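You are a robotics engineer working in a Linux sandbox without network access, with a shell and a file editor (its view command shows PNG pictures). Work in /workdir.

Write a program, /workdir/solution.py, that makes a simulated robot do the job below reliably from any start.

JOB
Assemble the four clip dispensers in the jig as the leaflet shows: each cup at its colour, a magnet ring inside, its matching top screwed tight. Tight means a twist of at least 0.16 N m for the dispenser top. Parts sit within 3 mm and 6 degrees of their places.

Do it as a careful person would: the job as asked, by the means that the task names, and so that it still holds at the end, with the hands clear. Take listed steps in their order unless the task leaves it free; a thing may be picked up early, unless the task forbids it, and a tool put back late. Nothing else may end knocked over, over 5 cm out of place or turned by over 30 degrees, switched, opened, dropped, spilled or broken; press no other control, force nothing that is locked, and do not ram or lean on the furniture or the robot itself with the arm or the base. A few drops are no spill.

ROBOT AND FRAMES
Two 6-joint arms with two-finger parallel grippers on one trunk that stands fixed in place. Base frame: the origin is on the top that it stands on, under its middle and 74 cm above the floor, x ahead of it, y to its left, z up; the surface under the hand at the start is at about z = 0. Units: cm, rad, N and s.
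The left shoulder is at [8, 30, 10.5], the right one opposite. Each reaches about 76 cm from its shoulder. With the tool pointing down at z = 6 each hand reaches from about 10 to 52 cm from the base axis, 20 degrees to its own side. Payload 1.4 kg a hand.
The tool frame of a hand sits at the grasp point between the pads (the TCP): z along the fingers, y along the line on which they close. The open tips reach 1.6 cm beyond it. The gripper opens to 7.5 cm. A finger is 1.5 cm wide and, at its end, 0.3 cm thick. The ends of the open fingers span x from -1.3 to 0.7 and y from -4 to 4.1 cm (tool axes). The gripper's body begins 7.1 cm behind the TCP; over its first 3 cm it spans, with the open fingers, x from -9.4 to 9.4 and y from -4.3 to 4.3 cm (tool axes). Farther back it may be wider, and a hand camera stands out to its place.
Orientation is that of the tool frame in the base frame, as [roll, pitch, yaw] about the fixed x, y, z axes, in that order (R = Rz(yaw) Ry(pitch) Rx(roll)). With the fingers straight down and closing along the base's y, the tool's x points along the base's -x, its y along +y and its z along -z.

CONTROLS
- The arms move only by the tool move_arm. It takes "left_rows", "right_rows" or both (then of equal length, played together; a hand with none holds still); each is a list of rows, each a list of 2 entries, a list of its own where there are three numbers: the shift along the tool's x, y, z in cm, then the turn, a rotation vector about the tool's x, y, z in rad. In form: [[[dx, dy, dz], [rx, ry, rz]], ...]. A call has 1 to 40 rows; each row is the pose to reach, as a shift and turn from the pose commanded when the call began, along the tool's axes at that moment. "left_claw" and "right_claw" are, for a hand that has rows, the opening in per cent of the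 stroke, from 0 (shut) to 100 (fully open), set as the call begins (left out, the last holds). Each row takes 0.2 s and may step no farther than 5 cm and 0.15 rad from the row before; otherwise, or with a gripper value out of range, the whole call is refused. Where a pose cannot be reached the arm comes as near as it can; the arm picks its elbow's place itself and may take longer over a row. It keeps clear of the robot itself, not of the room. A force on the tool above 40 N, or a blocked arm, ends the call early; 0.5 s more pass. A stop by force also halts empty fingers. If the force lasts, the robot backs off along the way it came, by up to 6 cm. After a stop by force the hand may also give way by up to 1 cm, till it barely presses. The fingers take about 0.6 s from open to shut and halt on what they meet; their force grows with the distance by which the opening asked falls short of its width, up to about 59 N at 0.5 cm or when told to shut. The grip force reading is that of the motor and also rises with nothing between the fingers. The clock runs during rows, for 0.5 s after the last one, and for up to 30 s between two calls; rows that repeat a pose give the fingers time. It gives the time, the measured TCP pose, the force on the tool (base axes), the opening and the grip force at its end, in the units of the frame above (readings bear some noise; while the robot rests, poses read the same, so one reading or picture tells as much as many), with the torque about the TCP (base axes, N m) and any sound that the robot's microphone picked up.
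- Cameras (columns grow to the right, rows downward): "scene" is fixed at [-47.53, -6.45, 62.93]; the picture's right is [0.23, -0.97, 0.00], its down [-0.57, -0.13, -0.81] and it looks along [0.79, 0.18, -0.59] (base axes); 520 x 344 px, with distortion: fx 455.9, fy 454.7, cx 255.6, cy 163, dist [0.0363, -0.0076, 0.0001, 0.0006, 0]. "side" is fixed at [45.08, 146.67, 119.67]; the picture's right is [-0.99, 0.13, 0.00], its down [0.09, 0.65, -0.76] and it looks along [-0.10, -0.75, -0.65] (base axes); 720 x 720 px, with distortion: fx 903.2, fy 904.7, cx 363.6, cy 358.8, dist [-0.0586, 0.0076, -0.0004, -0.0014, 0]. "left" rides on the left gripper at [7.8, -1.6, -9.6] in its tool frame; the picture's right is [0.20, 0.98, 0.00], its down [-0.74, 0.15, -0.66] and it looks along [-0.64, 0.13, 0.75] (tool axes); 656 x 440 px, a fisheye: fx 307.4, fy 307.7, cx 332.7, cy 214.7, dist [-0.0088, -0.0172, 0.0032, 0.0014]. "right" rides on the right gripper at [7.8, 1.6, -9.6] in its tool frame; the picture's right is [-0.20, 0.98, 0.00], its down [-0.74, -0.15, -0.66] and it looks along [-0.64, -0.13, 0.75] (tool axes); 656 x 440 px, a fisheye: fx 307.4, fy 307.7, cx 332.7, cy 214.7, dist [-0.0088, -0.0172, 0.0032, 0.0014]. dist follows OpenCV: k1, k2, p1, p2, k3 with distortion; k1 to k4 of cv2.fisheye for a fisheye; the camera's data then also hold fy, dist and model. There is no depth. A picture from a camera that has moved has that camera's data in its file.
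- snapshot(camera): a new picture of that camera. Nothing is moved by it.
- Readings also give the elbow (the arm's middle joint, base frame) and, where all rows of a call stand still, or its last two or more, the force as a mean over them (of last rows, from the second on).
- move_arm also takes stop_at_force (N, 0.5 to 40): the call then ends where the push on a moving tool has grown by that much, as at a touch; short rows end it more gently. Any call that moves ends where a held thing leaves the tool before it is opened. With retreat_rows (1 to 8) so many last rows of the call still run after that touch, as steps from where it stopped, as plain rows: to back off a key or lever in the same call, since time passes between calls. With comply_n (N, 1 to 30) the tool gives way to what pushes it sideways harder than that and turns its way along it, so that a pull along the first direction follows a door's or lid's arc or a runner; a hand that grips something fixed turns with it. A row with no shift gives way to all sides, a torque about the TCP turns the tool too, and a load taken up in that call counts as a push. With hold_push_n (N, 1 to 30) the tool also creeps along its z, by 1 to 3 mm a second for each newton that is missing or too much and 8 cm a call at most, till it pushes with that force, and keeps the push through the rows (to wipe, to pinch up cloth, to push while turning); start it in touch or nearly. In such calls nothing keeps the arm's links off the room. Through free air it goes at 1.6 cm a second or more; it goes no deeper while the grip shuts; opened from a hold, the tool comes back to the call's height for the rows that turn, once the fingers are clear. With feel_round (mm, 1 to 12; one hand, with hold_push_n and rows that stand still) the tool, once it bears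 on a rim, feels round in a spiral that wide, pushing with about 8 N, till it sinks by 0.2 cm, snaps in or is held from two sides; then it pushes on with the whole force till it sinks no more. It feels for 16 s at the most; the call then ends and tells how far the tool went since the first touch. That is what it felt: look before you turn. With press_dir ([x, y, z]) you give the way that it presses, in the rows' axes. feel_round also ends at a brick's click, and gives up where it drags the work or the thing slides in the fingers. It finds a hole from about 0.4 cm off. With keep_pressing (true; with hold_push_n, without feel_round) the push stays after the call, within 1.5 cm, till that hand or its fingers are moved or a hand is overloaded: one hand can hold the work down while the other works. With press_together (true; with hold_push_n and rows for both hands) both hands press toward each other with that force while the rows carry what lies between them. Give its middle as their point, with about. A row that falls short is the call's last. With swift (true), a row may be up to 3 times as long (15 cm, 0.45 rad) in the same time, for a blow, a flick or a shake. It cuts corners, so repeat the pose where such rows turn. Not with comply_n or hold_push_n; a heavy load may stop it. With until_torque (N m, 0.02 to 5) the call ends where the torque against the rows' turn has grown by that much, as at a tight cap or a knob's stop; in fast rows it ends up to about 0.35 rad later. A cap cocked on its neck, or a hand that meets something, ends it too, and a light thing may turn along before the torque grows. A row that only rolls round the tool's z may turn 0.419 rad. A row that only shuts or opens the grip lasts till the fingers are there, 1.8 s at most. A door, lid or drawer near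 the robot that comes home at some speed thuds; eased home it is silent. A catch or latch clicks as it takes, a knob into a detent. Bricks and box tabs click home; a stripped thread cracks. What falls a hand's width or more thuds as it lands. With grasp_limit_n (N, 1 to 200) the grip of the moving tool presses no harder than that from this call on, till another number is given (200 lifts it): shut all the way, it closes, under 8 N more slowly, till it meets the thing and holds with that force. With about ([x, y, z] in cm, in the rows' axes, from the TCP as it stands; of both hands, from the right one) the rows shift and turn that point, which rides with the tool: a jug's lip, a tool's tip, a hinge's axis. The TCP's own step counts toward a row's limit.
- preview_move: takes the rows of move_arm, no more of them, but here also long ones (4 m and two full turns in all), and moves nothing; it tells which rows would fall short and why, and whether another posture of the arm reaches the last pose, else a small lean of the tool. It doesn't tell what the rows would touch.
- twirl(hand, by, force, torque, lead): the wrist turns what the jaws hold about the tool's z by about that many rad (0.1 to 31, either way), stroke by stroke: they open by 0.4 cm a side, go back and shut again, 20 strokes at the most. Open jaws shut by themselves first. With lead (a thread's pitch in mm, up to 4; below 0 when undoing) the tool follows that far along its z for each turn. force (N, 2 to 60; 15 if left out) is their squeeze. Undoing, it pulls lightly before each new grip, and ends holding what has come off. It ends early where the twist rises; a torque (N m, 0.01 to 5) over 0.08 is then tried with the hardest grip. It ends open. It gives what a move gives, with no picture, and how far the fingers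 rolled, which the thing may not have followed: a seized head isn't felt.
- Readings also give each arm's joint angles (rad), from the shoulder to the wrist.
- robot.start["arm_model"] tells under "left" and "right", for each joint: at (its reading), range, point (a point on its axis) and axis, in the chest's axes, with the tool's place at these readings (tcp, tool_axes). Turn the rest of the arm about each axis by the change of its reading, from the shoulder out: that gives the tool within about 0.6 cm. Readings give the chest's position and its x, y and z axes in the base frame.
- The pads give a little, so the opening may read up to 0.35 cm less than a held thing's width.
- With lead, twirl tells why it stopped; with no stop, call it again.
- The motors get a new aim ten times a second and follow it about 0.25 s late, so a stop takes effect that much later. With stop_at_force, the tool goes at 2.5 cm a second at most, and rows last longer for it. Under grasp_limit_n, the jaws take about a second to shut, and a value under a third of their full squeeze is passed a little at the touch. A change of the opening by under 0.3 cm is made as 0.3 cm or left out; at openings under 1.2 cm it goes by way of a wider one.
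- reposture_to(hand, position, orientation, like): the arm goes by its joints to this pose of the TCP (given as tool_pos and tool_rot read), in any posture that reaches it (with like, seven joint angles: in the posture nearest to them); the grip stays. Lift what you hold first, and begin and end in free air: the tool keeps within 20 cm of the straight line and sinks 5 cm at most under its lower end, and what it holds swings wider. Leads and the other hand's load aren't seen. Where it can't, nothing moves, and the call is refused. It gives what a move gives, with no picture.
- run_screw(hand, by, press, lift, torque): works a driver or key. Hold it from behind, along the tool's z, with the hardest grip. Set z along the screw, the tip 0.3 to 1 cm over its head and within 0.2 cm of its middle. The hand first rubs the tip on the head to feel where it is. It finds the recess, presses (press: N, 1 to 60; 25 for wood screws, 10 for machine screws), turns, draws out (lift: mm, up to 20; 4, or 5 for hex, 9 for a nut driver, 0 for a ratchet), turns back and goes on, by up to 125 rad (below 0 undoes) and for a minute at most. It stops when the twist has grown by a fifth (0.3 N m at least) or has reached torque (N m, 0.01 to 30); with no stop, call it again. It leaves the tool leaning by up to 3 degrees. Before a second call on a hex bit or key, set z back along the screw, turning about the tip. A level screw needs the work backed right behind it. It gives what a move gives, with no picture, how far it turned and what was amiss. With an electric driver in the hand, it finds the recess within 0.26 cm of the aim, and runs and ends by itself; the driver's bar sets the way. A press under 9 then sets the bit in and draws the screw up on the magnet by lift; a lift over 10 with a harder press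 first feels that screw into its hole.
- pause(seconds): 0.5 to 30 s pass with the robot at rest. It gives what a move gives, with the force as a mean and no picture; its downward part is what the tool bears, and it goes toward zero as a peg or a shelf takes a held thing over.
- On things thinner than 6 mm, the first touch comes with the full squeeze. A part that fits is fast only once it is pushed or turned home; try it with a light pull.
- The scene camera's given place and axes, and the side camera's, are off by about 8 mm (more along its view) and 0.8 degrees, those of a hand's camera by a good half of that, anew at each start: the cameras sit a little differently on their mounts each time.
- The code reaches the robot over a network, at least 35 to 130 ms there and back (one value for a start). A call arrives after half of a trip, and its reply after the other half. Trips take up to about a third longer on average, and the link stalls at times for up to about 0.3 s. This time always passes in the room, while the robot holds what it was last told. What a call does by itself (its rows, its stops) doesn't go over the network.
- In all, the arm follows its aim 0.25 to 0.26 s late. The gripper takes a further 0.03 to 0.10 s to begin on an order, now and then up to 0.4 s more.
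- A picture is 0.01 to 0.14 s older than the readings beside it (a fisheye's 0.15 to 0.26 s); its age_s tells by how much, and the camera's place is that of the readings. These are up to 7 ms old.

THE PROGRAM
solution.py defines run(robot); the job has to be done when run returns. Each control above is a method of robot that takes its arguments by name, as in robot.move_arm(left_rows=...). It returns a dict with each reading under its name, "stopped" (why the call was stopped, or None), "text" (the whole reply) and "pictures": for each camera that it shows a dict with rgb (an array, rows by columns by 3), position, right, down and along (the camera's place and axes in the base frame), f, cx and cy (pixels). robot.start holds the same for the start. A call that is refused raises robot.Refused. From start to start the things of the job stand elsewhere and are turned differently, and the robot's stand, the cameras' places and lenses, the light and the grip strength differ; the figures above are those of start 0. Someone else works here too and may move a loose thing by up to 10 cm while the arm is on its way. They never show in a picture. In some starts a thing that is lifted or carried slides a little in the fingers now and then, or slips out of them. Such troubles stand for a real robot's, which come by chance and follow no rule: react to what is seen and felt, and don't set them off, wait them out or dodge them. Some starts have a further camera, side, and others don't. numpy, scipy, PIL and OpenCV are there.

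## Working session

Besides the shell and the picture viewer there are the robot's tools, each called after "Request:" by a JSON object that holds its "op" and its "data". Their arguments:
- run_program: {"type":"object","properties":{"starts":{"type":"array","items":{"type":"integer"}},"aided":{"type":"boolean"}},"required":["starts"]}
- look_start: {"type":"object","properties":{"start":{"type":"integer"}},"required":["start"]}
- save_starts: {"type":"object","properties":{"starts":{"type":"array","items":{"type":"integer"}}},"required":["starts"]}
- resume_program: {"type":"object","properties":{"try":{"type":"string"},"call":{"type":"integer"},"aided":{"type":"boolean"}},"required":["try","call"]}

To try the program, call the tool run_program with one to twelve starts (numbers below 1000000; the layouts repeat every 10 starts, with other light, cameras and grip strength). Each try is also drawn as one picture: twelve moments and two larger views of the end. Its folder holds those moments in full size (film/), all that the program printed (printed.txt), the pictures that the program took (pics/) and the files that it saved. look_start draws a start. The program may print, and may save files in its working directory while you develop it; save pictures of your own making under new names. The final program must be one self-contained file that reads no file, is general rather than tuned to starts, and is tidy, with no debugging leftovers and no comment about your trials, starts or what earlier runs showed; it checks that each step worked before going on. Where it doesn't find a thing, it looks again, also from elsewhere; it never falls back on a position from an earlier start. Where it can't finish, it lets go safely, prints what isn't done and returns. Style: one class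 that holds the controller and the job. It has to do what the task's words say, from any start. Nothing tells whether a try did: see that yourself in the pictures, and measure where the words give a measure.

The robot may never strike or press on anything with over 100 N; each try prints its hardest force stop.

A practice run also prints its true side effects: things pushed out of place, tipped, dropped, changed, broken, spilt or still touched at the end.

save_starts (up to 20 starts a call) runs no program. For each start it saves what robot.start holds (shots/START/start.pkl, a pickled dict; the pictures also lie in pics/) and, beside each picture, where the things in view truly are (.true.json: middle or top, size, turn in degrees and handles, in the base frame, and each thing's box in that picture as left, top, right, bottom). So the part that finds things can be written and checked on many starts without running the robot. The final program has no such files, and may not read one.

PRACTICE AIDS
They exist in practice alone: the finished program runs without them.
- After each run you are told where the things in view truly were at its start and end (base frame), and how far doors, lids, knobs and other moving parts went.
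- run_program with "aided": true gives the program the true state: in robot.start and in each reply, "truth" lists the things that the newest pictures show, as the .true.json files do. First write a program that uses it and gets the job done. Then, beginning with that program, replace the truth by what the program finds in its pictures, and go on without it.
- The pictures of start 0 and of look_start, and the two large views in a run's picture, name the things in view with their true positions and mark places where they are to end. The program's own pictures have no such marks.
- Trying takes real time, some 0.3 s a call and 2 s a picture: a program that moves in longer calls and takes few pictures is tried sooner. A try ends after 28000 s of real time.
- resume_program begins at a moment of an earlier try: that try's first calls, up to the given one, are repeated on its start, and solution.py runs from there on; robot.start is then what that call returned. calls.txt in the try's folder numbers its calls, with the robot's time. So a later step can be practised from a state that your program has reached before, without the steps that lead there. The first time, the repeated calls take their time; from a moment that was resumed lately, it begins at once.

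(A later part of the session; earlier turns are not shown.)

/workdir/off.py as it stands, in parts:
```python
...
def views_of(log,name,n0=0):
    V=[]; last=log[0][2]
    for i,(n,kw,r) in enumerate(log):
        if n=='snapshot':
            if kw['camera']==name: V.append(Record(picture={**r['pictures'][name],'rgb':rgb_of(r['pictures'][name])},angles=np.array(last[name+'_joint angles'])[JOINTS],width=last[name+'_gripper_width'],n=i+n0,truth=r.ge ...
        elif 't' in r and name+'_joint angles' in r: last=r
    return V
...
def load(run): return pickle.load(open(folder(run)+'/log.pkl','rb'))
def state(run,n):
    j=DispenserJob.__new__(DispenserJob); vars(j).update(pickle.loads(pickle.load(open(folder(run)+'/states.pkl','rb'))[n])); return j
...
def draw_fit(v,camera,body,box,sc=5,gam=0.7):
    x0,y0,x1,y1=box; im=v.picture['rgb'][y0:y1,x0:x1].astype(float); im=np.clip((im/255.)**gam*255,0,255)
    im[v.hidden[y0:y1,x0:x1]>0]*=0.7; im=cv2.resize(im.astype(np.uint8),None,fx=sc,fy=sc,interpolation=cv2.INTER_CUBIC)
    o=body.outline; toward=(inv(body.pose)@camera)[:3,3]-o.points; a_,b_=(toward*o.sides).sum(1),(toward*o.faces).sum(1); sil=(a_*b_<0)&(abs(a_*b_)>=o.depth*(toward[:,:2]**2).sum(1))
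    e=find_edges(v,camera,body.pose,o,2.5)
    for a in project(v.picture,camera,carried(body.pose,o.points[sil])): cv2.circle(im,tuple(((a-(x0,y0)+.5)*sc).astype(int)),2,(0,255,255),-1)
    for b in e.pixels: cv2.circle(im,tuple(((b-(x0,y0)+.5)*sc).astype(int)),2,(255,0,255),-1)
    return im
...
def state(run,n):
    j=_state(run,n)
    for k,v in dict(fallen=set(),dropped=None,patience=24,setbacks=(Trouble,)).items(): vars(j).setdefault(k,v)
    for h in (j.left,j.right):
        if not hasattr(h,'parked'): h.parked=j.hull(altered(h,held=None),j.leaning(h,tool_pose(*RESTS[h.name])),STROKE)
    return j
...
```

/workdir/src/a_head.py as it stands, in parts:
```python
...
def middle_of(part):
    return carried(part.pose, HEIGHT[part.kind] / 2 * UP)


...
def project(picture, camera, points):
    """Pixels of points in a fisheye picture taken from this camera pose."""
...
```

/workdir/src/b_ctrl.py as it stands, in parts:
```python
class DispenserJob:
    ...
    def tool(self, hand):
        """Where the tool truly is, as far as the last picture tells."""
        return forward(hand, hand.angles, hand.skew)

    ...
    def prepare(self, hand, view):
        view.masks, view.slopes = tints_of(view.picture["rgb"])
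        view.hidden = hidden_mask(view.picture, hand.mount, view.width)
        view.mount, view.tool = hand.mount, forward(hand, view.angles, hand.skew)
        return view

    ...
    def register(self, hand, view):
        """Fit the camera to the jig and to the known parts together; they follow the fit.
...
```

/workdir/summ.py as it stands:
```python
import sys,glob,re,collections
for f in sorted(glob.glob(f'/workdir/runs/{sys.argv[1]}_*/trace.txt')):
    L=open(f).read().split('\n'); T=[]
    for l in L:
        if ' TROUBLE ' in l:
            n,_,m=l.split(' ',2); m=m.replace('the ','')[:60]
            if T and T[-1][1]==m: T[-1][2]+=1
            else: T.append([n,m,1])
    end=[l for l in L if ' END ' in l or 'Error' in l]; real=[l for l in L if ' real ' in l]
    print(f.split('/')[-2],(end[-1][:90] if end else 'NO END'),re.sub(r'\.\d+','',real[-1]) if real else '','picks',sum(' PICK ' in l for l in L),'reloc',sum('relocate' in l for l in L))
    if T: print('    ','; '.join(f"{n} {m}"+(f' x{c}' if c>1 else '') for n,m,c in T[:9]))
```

```bash
cd /workdir && python3 summ.py 035 | cut -c1-330; for r in runs/035_start*; do echo $r $(grep -A3 "closed 3" $r/trace.txt | grep " held " | sed 's/.*held //; s/ true.*//' | head -4 | tr '\n' ' ') '|' $(grep "load at" $r/trace.txt | sed 's/.*load at //; s/\].*//' | awk '{printf "%s ", $NF}' | cut -c1-200); done; grep TRUTH runs/035_start233/trace.txt | tail -8 | cut -c1-330
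```

```text
035_start209 498 END [] 498 real 1357 cpu 69 sim 977 picks 15 reloc 4
035_start229 499 END [] 499 real 1368 cpu 69 sim 960 picks 16 reloc 3
     21 cup is no longer where it was; 260 top rests on cup's rim
035_start230 489 END [] 489 real 1382 cpu 91 sim 1038 picks 18 reloc 7
     45 cup is no longer where it was; 110 something is in way of cup; 403 top is no longer where it was
035_start231 490 END [] 490 real 1365 cpu 79 sim 974 picks 15 reloc 6
035_start232 529 END [] 529 real 1474 cpu 89 sim 1034 picks 17 reloc 8
     332 left arm was stopped: stopped in row 12 (left hand): held th
035_start233 528 END [] 528 real 1474 cpu 74 sim 1053 picks 17 reloc 5
     85 cup is no longer where it was
035_start235 489 END [] 489 real 1417 cpu 75 sim 1009 picks 16 reloc 7
     357 top rests on cup's rim; 402 top is no longer where it was
035_start237 558 END [] 558 real 1483 cpu 85 sim 1108 picks 22 reloc 7
     46 cup is no longer where it was; 370 top is not between fingers x4
035_start238 506 END [] 506 real 1362 cpu 81 sim 982 picks 17 reloc 5
     42 cup is no longer where it was; 418 left arm was stopped: out of reach
035_start239 487 END [] 487 real 1348 cpu 63 sim 968 picks 15 reloc 2
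035_start259 488 END [] 488 real 1332 cpu 69 sim 951 picks 16 reloc 3
     109 cup is not between fingers
035_start269 503 END [] 503 real 1372 cpu 76 sim 982 picks 16 reloc 6
     153 ring is no longer where it was
runs/035_start209 [-0.23 0.05 1.93] [-0.03 0.04 1.99] [0.05 0.04 1.99] [0.05 0.04 1.89] | 1.19 1.02 1. 0.97 6.54 6.45 6.43 6.52 6.31 6.29 6.36 6.31
runs/035_start229 [0.13 0.05 2.04] [0.04 0.06 1.96] [-0.01 0.06 1.99] [0. 0.04 2.15] | 0.97 0.94 1.07 0.93 6.43 6.5 6.48 6.32 6.78 6.31 6.27 6.3 6.27
runs/035_start230 [0.03 0.06 2.03] [-0.01 0.05 2.01] [-0.03 0.05 1.97] [-0.07 0.06 2.11] | 1. 0.97 1.02 1.01 6.43 6.42 6.48 6.32 6.31 6.29 6.34 6.29
runs/035_start231 [-0.15 0.05 1.97] [0. 0.05 1.96] [-0. 0.06 2.16] [0.07 0.06 1.9 ] | 0.99 0.96 0.98 1.02 6.5 6.46 6.27 6.52 6.36 6.34 6.28 6.31
runs/035_start232 [-0.04 0.06 1.99] [0.06 0.06 2.01] [-0.06 0.05 1.95] [-0.08 0.05 1.88] | 0.95 1. 0.94 1.09 6.48 6.43 6.51 6.58 6.32 6.33 6.33 6.32
runs/035_start233 [0.04 0.05 1.96] [-0.07 0.06 1.95] [0.06 0.06 2.12] [-0.13 0.05 1.92] | 1.02 1.02 0.98 1. 6.49 6.48 6.3 6.53 6.29 6.29 6.32 6.32
runs/035_start235 [0.06 0.05 1.92] [0.11 0.05 1.88] [0.1 0.05 1.93] [0.05 0.04 1.95] | 0.9 0.99 0.96 1. 6.52 6.53 6.47 6.47 6.34 6.36 6.75 6.36 6.3
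runs/035_start237 [-0.01 0.04 2.05] [0.26 0.04 2.42] [-0.08 0.04 1.98] [0.07 0.05 1.89] | 1.01 0.94 0.98 1.05 6.45 6.44 6.5 6.57 6.34 6.33 6.31 6.27
runs/035_start238 [-0.05 0.04 1.97] [-0.1 0.05 2.08] [0.04 0.05 2.06] [-0.07 0.06 2.14] | 0.97 1.01 0.96 0.91 6.53 6.39 6.41 6.33 6.27 6.29 6.24 6.31
runs/035_start239 [0.01 0.06 1.95] [0.2 0.05 1.94] [-0.03 0.05 1.86] [-0.05 0.05 1.91] | 0.99 0.96 1.04 1. 6.5 6.46 6.55 6.49 6.3 6.3 6.36 6.33
runs/035_start259 [-0.05 0.05 1.94] [-0. 0.05 1.94] [0.01 0.05 2.07] [0.03 0.05 2.05] | 1.01 1. 1.04 0.94 6.54 6.52 6.38 6.4 6.34 6.33 6.38 6.36
runs/035_start269 [-0.01 0.06 1.97] [-0.06 0.05 2.02] [0.04 0.04 1.91] [0.1 0.05 1.98] | 0.9 0.93 1.07 0.93 6.52 6.43 6.55 6.46 6.28 6.23 6.3 6.28
367    TRUTH c[46.3,19.5,3.8]/0 r[39.9,13.1,6.8]/0 c[39.9,13.1,3.8]/0 r[27.2,0.4,6.8]/0 c[33.6,6.7,3.8]/0 r[33.6,6.7,6.8]/0 c[27.3,0.4,3.8]/0 r[46.3,19.5,6.8]/0 t[39.9,13.1,6.7]/0 t[33.6,6.7,6.7]/0
378    TRUTH c[46.3,19.5,3.8]/0 r[39.9,13.1,6.8]/0 c[39.9,13.1,3.8]/0 r[27.2,0.4,6.8]/0 c[33.6,6.7,3.8]/0 r[33.6,6.7,6.8]/0 c[27.3,0.4,3.8]/0 r[46.3,19.5,6.8]/0 t[39.9,13.1,6.7]/0 t[33.6,6.7,6.7]/0
384    TRUTH c[46.3,19.5,3.8]/0 r[39.9,13.1,6.8]/0 c[39.9,13.1,3.8]/0 r[27.2,0.4,6.8]/0 c[33.6,6.7,3.8]/0 r[33.6,6.7,6.8]/0 c[27.3,0.4,3.8]/0 r[46.3,19.5,6.8]/0 t[39.9,13.1,6.7]/0 t[33.6,6.7,6.7]/0
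395    TRUTH c[46.3,19.5,3.8]/0 r[39.9,13.1,6.8]/0 c[39.9,13.1,3.8]/0 r[27.2,0.4,6.8]/0 c[33.6,6.7,3.8]/0 r[33.6,6.7,6.8]/0 c[27.3,0.4,3.8]/0 r[46.3,19.5,6.8]/0 t[39.9,13.1,6.7]/0 t[33.6,6.7,6.7]/0
440    TRUTH c[46.3,19.4,3.8]/0 r[39.9,13.1,6.8]/0 c[39.9,13.1,3.8]/0 r[27.2,0.4,6.8]/0 c[33.6,6.7,3.8]/0 r[33.6,6.7,6.8]/0 c[27.3,0.4,3.8]/0 r[46.4,19.5,6.8]/0 t[46.3,19.4,6.7]/0 t[39.9,13.1,6.7]/0 t[33.6,6.7,6.7]/0
461    TRUTH c[46.3,19.4,3.8]/0 r[39.9,13.1,6.8]/0 c[39.9,13.1,3.8]/0 r[27.2,0.4,6.8]/0 c[33.6,6.7,3.8]/0 r[33.6,6.7,6.8]/0 c[27.3,0.4,3.8]/0 r[46.4,19.5,6.8]/0 t[46.3,19.4,6.7]/0 t[39.9,13.1,6.7]/0 t[33.6,6.7,6.7]/0
468    TRUTH c[46.3,19.4,3.8]/0 r[39.9,13.1,6.8]/0 c[39.9,13.1,3.8]/0 r[27.2,0.4,6.8]/0 c[33.6,6.7,3.8]/0 r[33.6,6.7,6.8]/0 c[27.3,0.4,3.8]/0 r[46.4,19.5,6.8]/0 t[46.3,19.4,6.7]/0 t[39.9,13.1,6.7]/0 t[33.6,6.7,6.7]/0
478    TRUTH c[46.3,19.4,3.8]/0 r[39.9,13.1,6.8]/0 c[39.9,13.1,3.8]/0 r[27.2,0.4,6.8]/0 c[33.6,6.7,3.8]/0 r[33.6,6.7,6.8]/0 c[27.3,0.4,3.8]/0 r[46.4,19.5,6.8]/0 t[46.3,19.4,6.7]/0 t[39.9,13.1,6.7]/0 t[33.6,6.7,6.7]/0
```

```bash
cd /workdir && awk '$1>=358 && $1<=420' runs/035_start237/trace.txt | grep -v "TRUTH\| t \|MARK" | cut -c1-210 | head -90; echo; awk '$1>=408 && $1<=424' runs/035_start238/trace.txt | grep -v "TRUTH\| t \|MARK" | cut -c1-200
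```

```text
358 STOP stopped in row 9 (left hand): the torque grew by the amount asked; the commanded pose is now the measured one | t: 708.3 left_tool_pos: [27.43, 1.27, 7.96] left_tool_rot: [-3.133, 0.087, 2.276] left_wr
359   wind 3.21 False T [0.06, -0.01, 0.0] -0.01 [-0.2, 0.5, 0.8] 4.60
360  tighten 4.01 0.91 [0.01, -0.02, 0.32] 0.31 None
361  tighten 5.44 1.89 [0.08, -0.04, 0.41] 0.40 None
362  tighten 6.88 2.87 [0.01, -0.02, 0.47] 0.46 None
362  stroke turned 461.19 True 4.60 true-est [-0.   0.1  0.1] tilt 0
366   look 155/1.00 tg43/0.78 cg20/0.53 rb21/1.00 [-0.09  0.08  0.03 -0.04  0.48 -0.56]
366  top True 461.19 True 67/1.00 [-0.22  0.08  4.92] true-est [ 0.11 -0.04 -0.12] tilt 0
366 PICK left top green [30.38 -8.3 ] yaw -162.54 tilt 6.88 room 1.08 cost 1.41 top
366 travel left [31.21 -8.03  6.99] 33 short -0.20 zmax 12.25
368   look 33/0.75 tg35/0.52 ty61/0.90 [ 0.12  0.05 -0.36  0.73 -0.4   0.02]
370   look 20/0.69 tr44/0.81 ty46/0.73 [-0.08  0.05  0.01 -0.14 -0.1  -0.09]
370 TROUBLE the top is not between the fingers
375   look 32/0.78 tg36/0.54 ty62/0.93 [ 0.03 -0.12 -0.01  0.21  0.3  -0.12]
376   preview left hand would fall short: row 2 (row 2: joint 4 at its end
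376 PICK left top green [30.42 -8.27] yaw -162.48 tilt 6.88 room 1.03 cost 2.59 top
376 travel left [31.25 -8.    6.99] 12 short -0.20 zmax 8.63
378   look 33/0.79 tg37/0.54 ty60/0.88 [-0.01 -0.03 -0.   -0.16 -0.05  0.15]
380   look 16/0.57 tr44/0.90 ty42/0.68 [ 0.02  0.17  0.02 -0.06 -0.38  0.15]
380 TROUBLE the top is not between the fingers
385   look 33/0.79 tg35/0.51 ty63/0.93 [-0.04 -0.09 -0.04  0.21  0.4  -0.23]
386   preview left hand would fall short: row 2 (row 2: joint 4 at its end
387   preview right hand would fall short: row 1, 2, 3 (row 1: the arm wou
387 PICK right top red [ 16.18 -17.28] yaw 21.37 tilt 6.88 room 1.40 cost 2.76 top
387 travel left [28. 36. 16.] 31 short -0.20 zmax 16.54
389 travel right [ 15.38 -17.6    6.99] 26 short -0.20 zmax 15.71
391   look 89/0.80 tr61/0.90 [ 0.19  0.19 -0.12 -0.18 -0.1   0.02]
393   look 64/0.85 tr61/0.90 tg49/0.98 [ 0.15 -0.01 -0.05 -0.05  0.17  0.29]
393  line_up 0 miss [-0.18  0.04  0.05 -0.03  0.23 -0.08] h 0.62 rest tilt 0.38 [ 0.    2.5   0.    0.27 -0.5   0.16]
395   look 60/0.81 tr60/0.88 tg45/0.90 [ 0.01 -0.08 -0.04 -0.16  0.01 -0.1 ]
395  line_up 1 miss [-0.04  0.    0.01 -0.31 -0.12  0.18] h 0.62 rest tilt 0.43 [ 0.    2.49  0.    0.05 -0.14 -0.16]
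397   look 44/0.81 tr63/0.93 tg20/0.91 [ 0.04  0.09  0.01  0.12 -0.02 -0.34]
397  at grasp [-0.02  0.03  0.06 -0.08 -0.3   0.48]
398  closed 4.51 34.10
400   load 47 0.90 [-0.1  -0.05  0.04  0.5  -0.8  -0.05] 1
400   look 59/0.82 tg23/1.00 [-0.08 -0.01  0.03 -0.1  -0.04  0.13]
400      held [-0.03 -0.05  1.96] true-est [-0.    0.03  0.  ] tilt 0
400 SET DOWN [ 15.82 -10.82] 62.93 lean 0.00 slant 5.93
400 travel right [ 15.7  -11.02   3.45] 24 short 0.05 zmax 10.79
402   load 44 0.85 [-0.03 -0.01  0.07  0.01  0.48 -0.  ] 1
402   look 42/0.86 tg21/1.00 [ 0.11 -0.09 -0.05 -0.33 -0.17  0.09]
402      held [-0.02 -0.05  1.97] true-est [ 0.05  0.1  -0.04] tilt 1
403  down [ 0.02 -0.26  0.06 -0.68 -0.   -0.08]
406   look 85/0.73 tg15/0.94 tr64/0.94 ty17/0.77 [-0.04  0.   -0.08  0.09 -0.09 -0.04]
406 PICK left top red [ 15.89 -11.05] yaw -76.48 tilt 6.88 room 1.40 cost 0.00 top
406 travel right [ 18. -38.  16.] 29 short -0.59 zmax 16.10
407 travel left [ 15.69 -10.2    6.98] 48 short -1.24 zmax 16.56
410   look 40/1.00 tg64/0.94 tr65/0.96 ty31/0.97 [-0.27 -0.16 -0.01 -0.18  0.72 -0.02]
412   look 23/1.00 tr59/0.88 tg65/0.97 [ 0.09  0.02 -0.04  0.04  0.05  0.09]
412  line_up 0 miss [ 0.02 -0.08 -0.02 -0.24 -0.26 -0.01] h 0.87 rest tilt 0.22 [ 0.    1.24  0.   -0.2   0.   -0.01]
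414   look 23/1.00 tr64/0.96 tg65/0.97 [ 0.   -0.02  0.02  0.19  0.1   0.04]
414  at grasp [ 0.02 -0.09 -0.05 -0.41 -0.36 -0.06]
415  closed 4.58 37.70
417   load 44 0.81 [ 0.09  0.03 -0.11 -0.06 -0.19  0.02] 1
417   look 29/1.00 tg66/0.97 [-0.04 -0.01  0.12 -0.28  0.32  0.02]
417      held [-0.11  0.05  2.1 ] true-est [-0.06  0.02 -0.2 ] tilt 0
417 OVER top red 35.00
417  via 12.33 11.02 4.80
417 travel left [12.17 11.32  6.88] 20 short -0.20 zmax 7.33
419   load 46 0.85 [ 0.04 -0.01 -0.07 -0.05 -0.16  0.02] 1
419   look 175/0.95  [-0.12  0.03  0.3  -0.16 -0.64 -0.15]
419      held [-0.12  0.04  2.1 ] true-est [-0.05 -0.04 -0.01] tilt 0
419  via 35.92 27.60 2.80
419 travel left [35.58 27.58  4.87] 19 short -0.20 zmax 7.32

410   look 132/1.00 tg65/0.97 tb64/0.96 ty68/1.00 [-0.04  0.1  -0.15 -0.04 -0.08  0.  ]
410  top True 463.04 True 68/1.00 [-0.01 -0.02  4.85] true-est [ 0.03 -0.09 -0.05] tilt 0
411   preview right hand would fall short: row 1, 2, 3 (row 1: the arm wou
412   preview left hand would fall short: row 3 (row 3: the arm would meet
413   preview left hand would fall short: row 3 (row 3: the arm would meet
414   preview every row is in reach
414 PICK left top red [ 10.33 -18.18] yaw -114.84 tilt 29.22 room 1.19 cost 3.99 top
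414 travel left [ 11.61 -15.4    6.22] 18 short -0.09 zmax 12.12
416   look 0/0.00 tr54/0.82 [ 0.18  0.1  -0.47  0.88 -0.69  0.04]
417 STOP None | t: 804.4 left_tool_pos: [9.98, -17.39, 2.85] left_tool_rot: [-3.127, 0.548, 1.147] left_wrist_force: [0.1, 1.8, -0.2] left_ft_torque: [0.05, -0.04, -0.02] left_gripper_width: 6.48 left
418 TROUBLE the left arm was stopped: out of reach
423   look 0/0.00 tr60/0.90 [-0.17 -0.05  0.   -0.11 -0.1  -0.07]
424   preview right hand would fall short: row 1, 2, 3 (row 1: the arm wou
```

```bash
cd /workdir && awk '$1>=420' runs/035_start237/trace.txt | grep "PICK\|TROUBLE\|SET DOWN\|look\|OVER" | awk '$1>=455' | cut -c1-170 | head -60; cat > t96.py <<'E'
from off import *
run='035_start237'; log=load(run); V={v.n:v for v in views_of(log,'left')}
ims=[V[n].picture['rgb'] for n in (368,370)]
cv2.imwrite('v/a.png',np.hstack(ims)[...,::-1])
E
python3 t96.py; grep -n "def tints_of" -A28 src/a_head.py
```

```text
463   look 160/0.99 tb60/0.88 tr68/1.00 [ 0.14 -0.16  0.31  0.19  0.99 -1.03]
463 PICK left top green [30.35 -8.23] yaw -162.53 tilt 6.88 room 1.08 cost 1.38 top
465   look 33/0.82 tg36/0.53 ty61/0.91 [-0.31 -0.22 -0.56  0.9  -0.41  0.34]
467   look 11/0.39 ty45/0.71 [-0.13  0.07 -0.09  0.04 -0.35 -0.32]
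467 TROUBLE the top is not between the fingers
472   look 35/0.80 tg34/0.50 ty62/0.93 [ 0.03 -0.12  0.11 -0.16  0.51  0.19]
472 PICK left top green [30.46 -8.23] yaw -162.41 tilt 6.88 room 0.98 cost 2.80 top
474   look 34/0.77 tg35/0.52 ty63/0.93 [ 0.01 -0.01 -0.03  0.05  0.01  0.06]
476   look 17/0.61 tg32/0.47 ty43/0.69 [ 0.    0.15  0.02  0.15 -0.39  0.  ]
478   look 22/0.79 ty45/0.71 [ 0.07  0.08 -0.07  0.08  0.01  0.16]
478 TROUBLE the top is not between the fingers
483   look 32/0.74 tg37/0.54 ty64/0.96 [-0.04 -0.21  0.08 -0.15  0.36 -0.32]
483 PICK left top green [30.48 -8.25] yaw -42.40 tilt 14.32 room 1.32 cost 3.02 top
486   look 21/0.95 tg60/0.90 cg18/0.58 ty63/0.94 [-0.23  0.05  0.24 -0.63  0.6  -0.29]
488   look 6/1.00 tg56/0.84 ty47/0.96 [ 0.22  0.22 -0.16  0.04 -0.03 -0.  ]
490   look 6/1.00 tg58/0.87 ty40/0.93 [ 0.11 -0.04 -0.04  0.1  -0.37 -0.34]
493   look 8/1.00 ty53/0.95 [-0.02  0.03  0.21 -0.52  0.43  0.26]
493 SET DOWN [20.07 -9.41] -70.38 lean 0.00 slant 13.28
495   look 26/1.00 ty32/0.97 [-0.37 -0.16  0.    0.27  0.5   0.14]
499   look 35/0.97 tg61/0.90 ty64/0.96 [-0.01 -0.05 -0.19  0.44 -0.86  0.1 ]
499 PICK left top green [19.9 -9.6] yaw -70.69 tilt 6.88 room 1.41 cost 0.00 top
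501   look 38/1.00 tg60/0.88 ty65/0.97 [-0.04 -0.09 -0.05 -0.07  0.04 -0.02]
503   look 38/1.00 tg58/0.85 ty26/1.00 [ 0.02  0.06 -0.09  0.33 -0.01  0.13]
505   look 38/1.00 tg54/0.79 ty20/1.00 [-0.01  0.01  0.01 -0.13 -0.08 -0.03]
508   look 38/1.00 ty34/1.00 [ 0.04 -0.03  0.08 -0.55  0.37 -0.12]
508 OVER top green 35.00
510   look 142/0.96 ty45/0.87 [-0.06 -0.09  0.    0.58 -0.46  0.17]
512   look 155/0.93  [-0.05  0.    0.15 -0.24 -0.39 -0.27]
514   look 113/0.99 ty61/0.92 [ 0.14  0.4   0.32 -0.6  -0.24  0.08]
516   look 112/0.99 cg18/0.90 tb38/0.97 ty54/0.98 [-0.02 -0.04 -0.12 -0.11 -0.04  0.09]
518   look 112/0.99 tb30/0.94 ty58/0.97 tr50/1.00 [ 0.   -0.04  0.04  0.23  0.19 -0.1 ]
520   look 112/0.99 tb30/0.94 ty56/0.95 tr49/1.00 [-0.    0.01 -0.   -0.15  0.17 -0.  ]
522   look 115/1.00 tb22/0.88 ty61/0.95 tr39/1.00 [ 0.1   0.04 -0.02 -0.01 -0.24  0.16]
531   look 28/0.32 tb47/0.94 ty49/1.00 tg59/0.88 [ 0.05  0.13 -0.21  0.16 -0.27  0.39]
533   look 24/0.27 tb45/0.90 ty51/1.00 tg59/0.88 [ 0.06 -0.03  0.06  0.02 -0.14  0.23]
544   look 30/0.34 tb45/0.96 ty51/1.00 tg57/0.85 [-0.07 -0.   -0.05  0.1   0.12 -0.07]
557   look 161/0.99 tb65/0.97 ty63/0.94 tr67/1.00 [-0.03 -0.04  0.17 -0.08  0.31 -0.9 ]
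424:def tints_of(rgb):
425-    """For each tint a mask, and an image whose slope marks that tint's edges."""
426-    image = rgb.astype(np.float32)
427-    brightest = image.max(axis=2)
428-    plain = (brightest > 0.6 * np.percentile(brightest, 85)) & (image.min(axis=2) > 0.67 * brightest)
429-    image *= 150 / np.median(image[plain], axis=0)
430-    red, green, blue = image.transpose(2, 0, 1)
431-    smooth = cv2.GaussianBlur(image, (0, 0), 0.7) / 255
432-    hue, saturation, value = cv2.cvtColor(smooth, cv2.COLOR_RGB2HSV).transpose(2, 0, 1)
433-    vivid = saturation * value > 0.045
434-    masks = {"red": ((hue < 22) | (hue > 345)) & (saturation > 0.5) & vivid,
435-             "yellow": (hue > 44) & (hue < 70) & (saturation > 0.45) & vivid,
436-             "green": (hue > 85) & (hue < 165) & (saturation > 0.35) & vivid,
437-             "blue": (hue > 195) & (hue < 245) & (saturation > 0.33) & vivid,
438-             "wood": (hue > 22) & (hue < 46) & (saturation > 0.22) & (value > 0.1),
439-             "black": (value < 0.29) & (saturation * value < 0.06)}
440-    slopes = {"red": red - green, "yellow": green - blue, "green": green - red,
441-              "blue": blue - red, "wood": red - blue, "black": -image.mean(axis=2)}
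442-    return {tint: mask.astype(np.uint8) for tint, mask in masks.items()}, slopes
443-
444-
445-def finger_points(width):
446-    return [np.c_[FINGER[:, 0], side * (width / 2 + FINGER[:, 1]), FINGER[:, 2]] for side in (-1, 1)]
447-
448-
449-def covered(mask, picture, camera, solids):
450-    """The mask with these convex solids painted into it."""
451-    painted = np.zeros_like(mask)
452-    for solid in solids:
```

View /workdir/v/a.png

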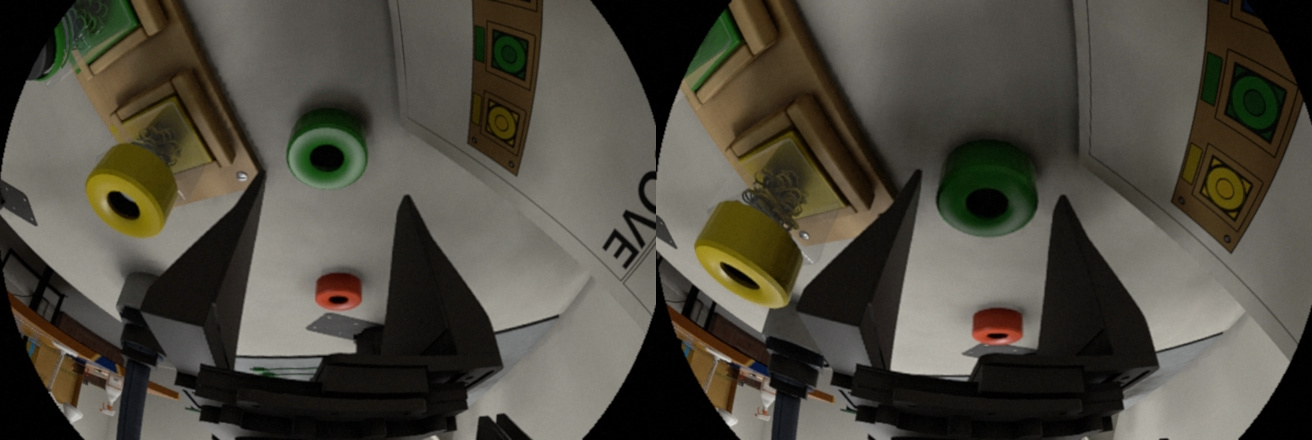

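```bash
cd /workdir && cat > t97.py <<'E'
from off import *
run='035_start237'; log=load(run); V={v.n:v for v in views_of(log,'left')}
j=state(run,366); h=j.left; ims=[]
for n in (368,370):
    v=j.prepare(h,V[n]); j.register(h,v); p=[p for p in j.loose if p.tint=='green'][0]; print(p.stat)
    c=project(v.picture,v.tool@v.mount,middle_of(p)).astype(int); box=(c[0]-65,c[1]-65,c[0]+65,c[1]+65)
    a=draw_fit(v,v.tool@v.mount,p,box,sc=4)
    m=cv2.resize(v.masks['green'][box[1]:box[3],box[0]:box[2]]*255,None,fx=4,fy=4,interpolation=0)
    s=cv2.resize(np.clip(v.slopes['green'][box[1]:box[3],box[0]:box[2]]*4+60,0,255).astype(np.uint8),None,fx=4,fy=4,interpolation=0)
    ims.append(np.hstack([a,np.dstack([m]*3),np.dstack([s]*3)]))
cv2.imwrite('v/a.png',np.vstack(ims)[...,::-1])
E
python3 t97.py
```

```text
33/0.49
32/0.47
```

View /workdir/v/a.png

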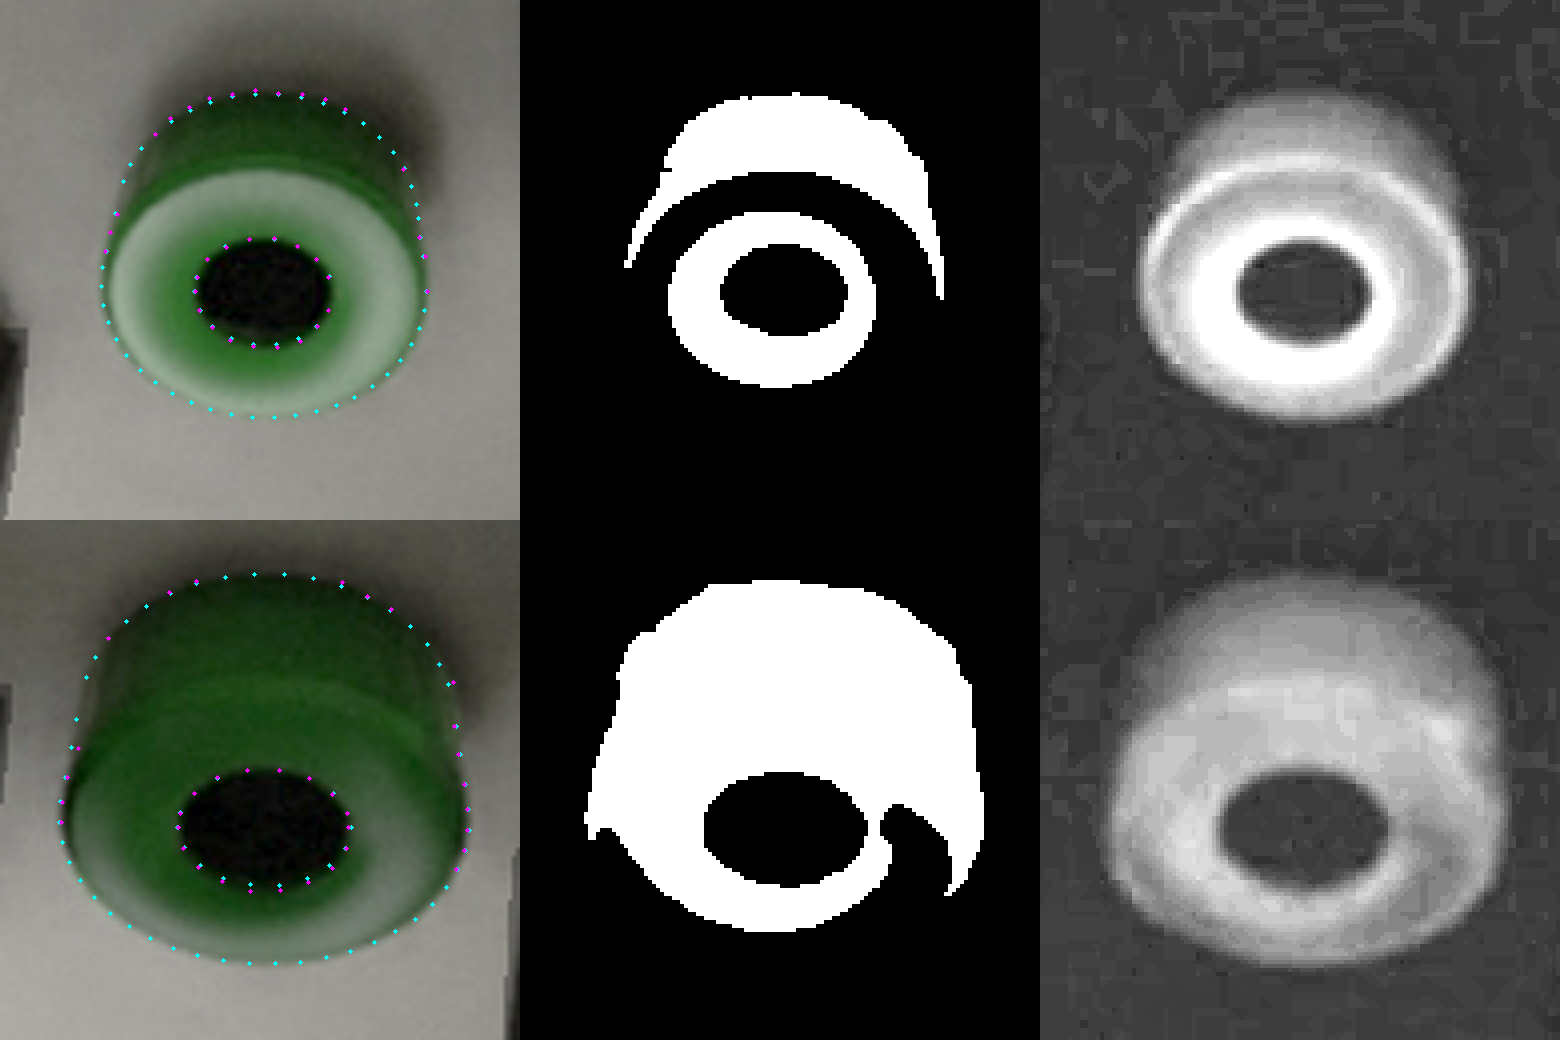

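```bash
cd /workdir && ls && cat mkfinal && wc -l src/*
```

```text
__pycache__
crop.py
drops.py
ed.py
final_028.py
final_029.py
final_033.py
fit0.py
fit003.pkl
fit003b.pkl
geo.py
lib0.py
lint.py
mk
mkfinal
mont.py
off.py
p1.py
p2.py
p3.py
p4.py
p5.py
p6.py
pics
runs
shots
show.py
solution.py
src
src_023
src_025
src_026
src_027
src_028
src_029
src_033
src_ctx3
src_ctx4
src_ctx5
start0
strays.py
summ.py
t1.py
t10.py
t11.py
t12.py
t13.py
t14.py
t15.py
t16.py
t17.py
t18.py
t19.py
t2.py
t20.py
t21.py
t22.py
t23.py
t24.py
t25.py
t26.py
t2b.py
t3.py
t30.py
t31.py
t32.py
t33.py
t34.py
t4.py
t40.py
t41.py
t42.py
t43.py
t44.py
t45.py
t46.py
t5.py
t50.py
t51.py
t52.py
t6.py
t60.py
t61.py
t62.py
t63.py
t64.py
t65.py
t66.py
t7.py
t70.py
t71.py
t72.py
t73.py
t74.py
t75.py
t76.py
t8.py
t80.py
t81.py
t82.py
t83.py
t84.py
t9.py
t90.py
t91.py
t92.py
t93.py
t94.py
t95.py
t96.py
t97.py
tr.sh
v
#!/bin/bash
cd /workdir/src; (cat a_head.py b_ctrl.py c_job.py | grep -v '#D$'; printf '\n\ndef run(robot):\n    DispenserJob(robot).run()\n') > ../solution.py; cd ..; python3 -m py_compile solution.py; python3 lint.py
   710 src/a_head.py
   578 src/b_ctrl.py
   599 src/c_job.py
    50 src/dev.py
    43 src/drop.py
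    29 src/exp1.py
    17 src/exp2.py
    11 src/exp3.py
    13 src/exp4.py
    24 src/exp5.py
    33 src/exp6.py
    22 src/exp7.py
    20 src/exp8.py
     6 src/exp9.py
    23 src/far.py
     8 src/full.py
    21 src/neck.py
    12 src/quick.py
  2219 total
```

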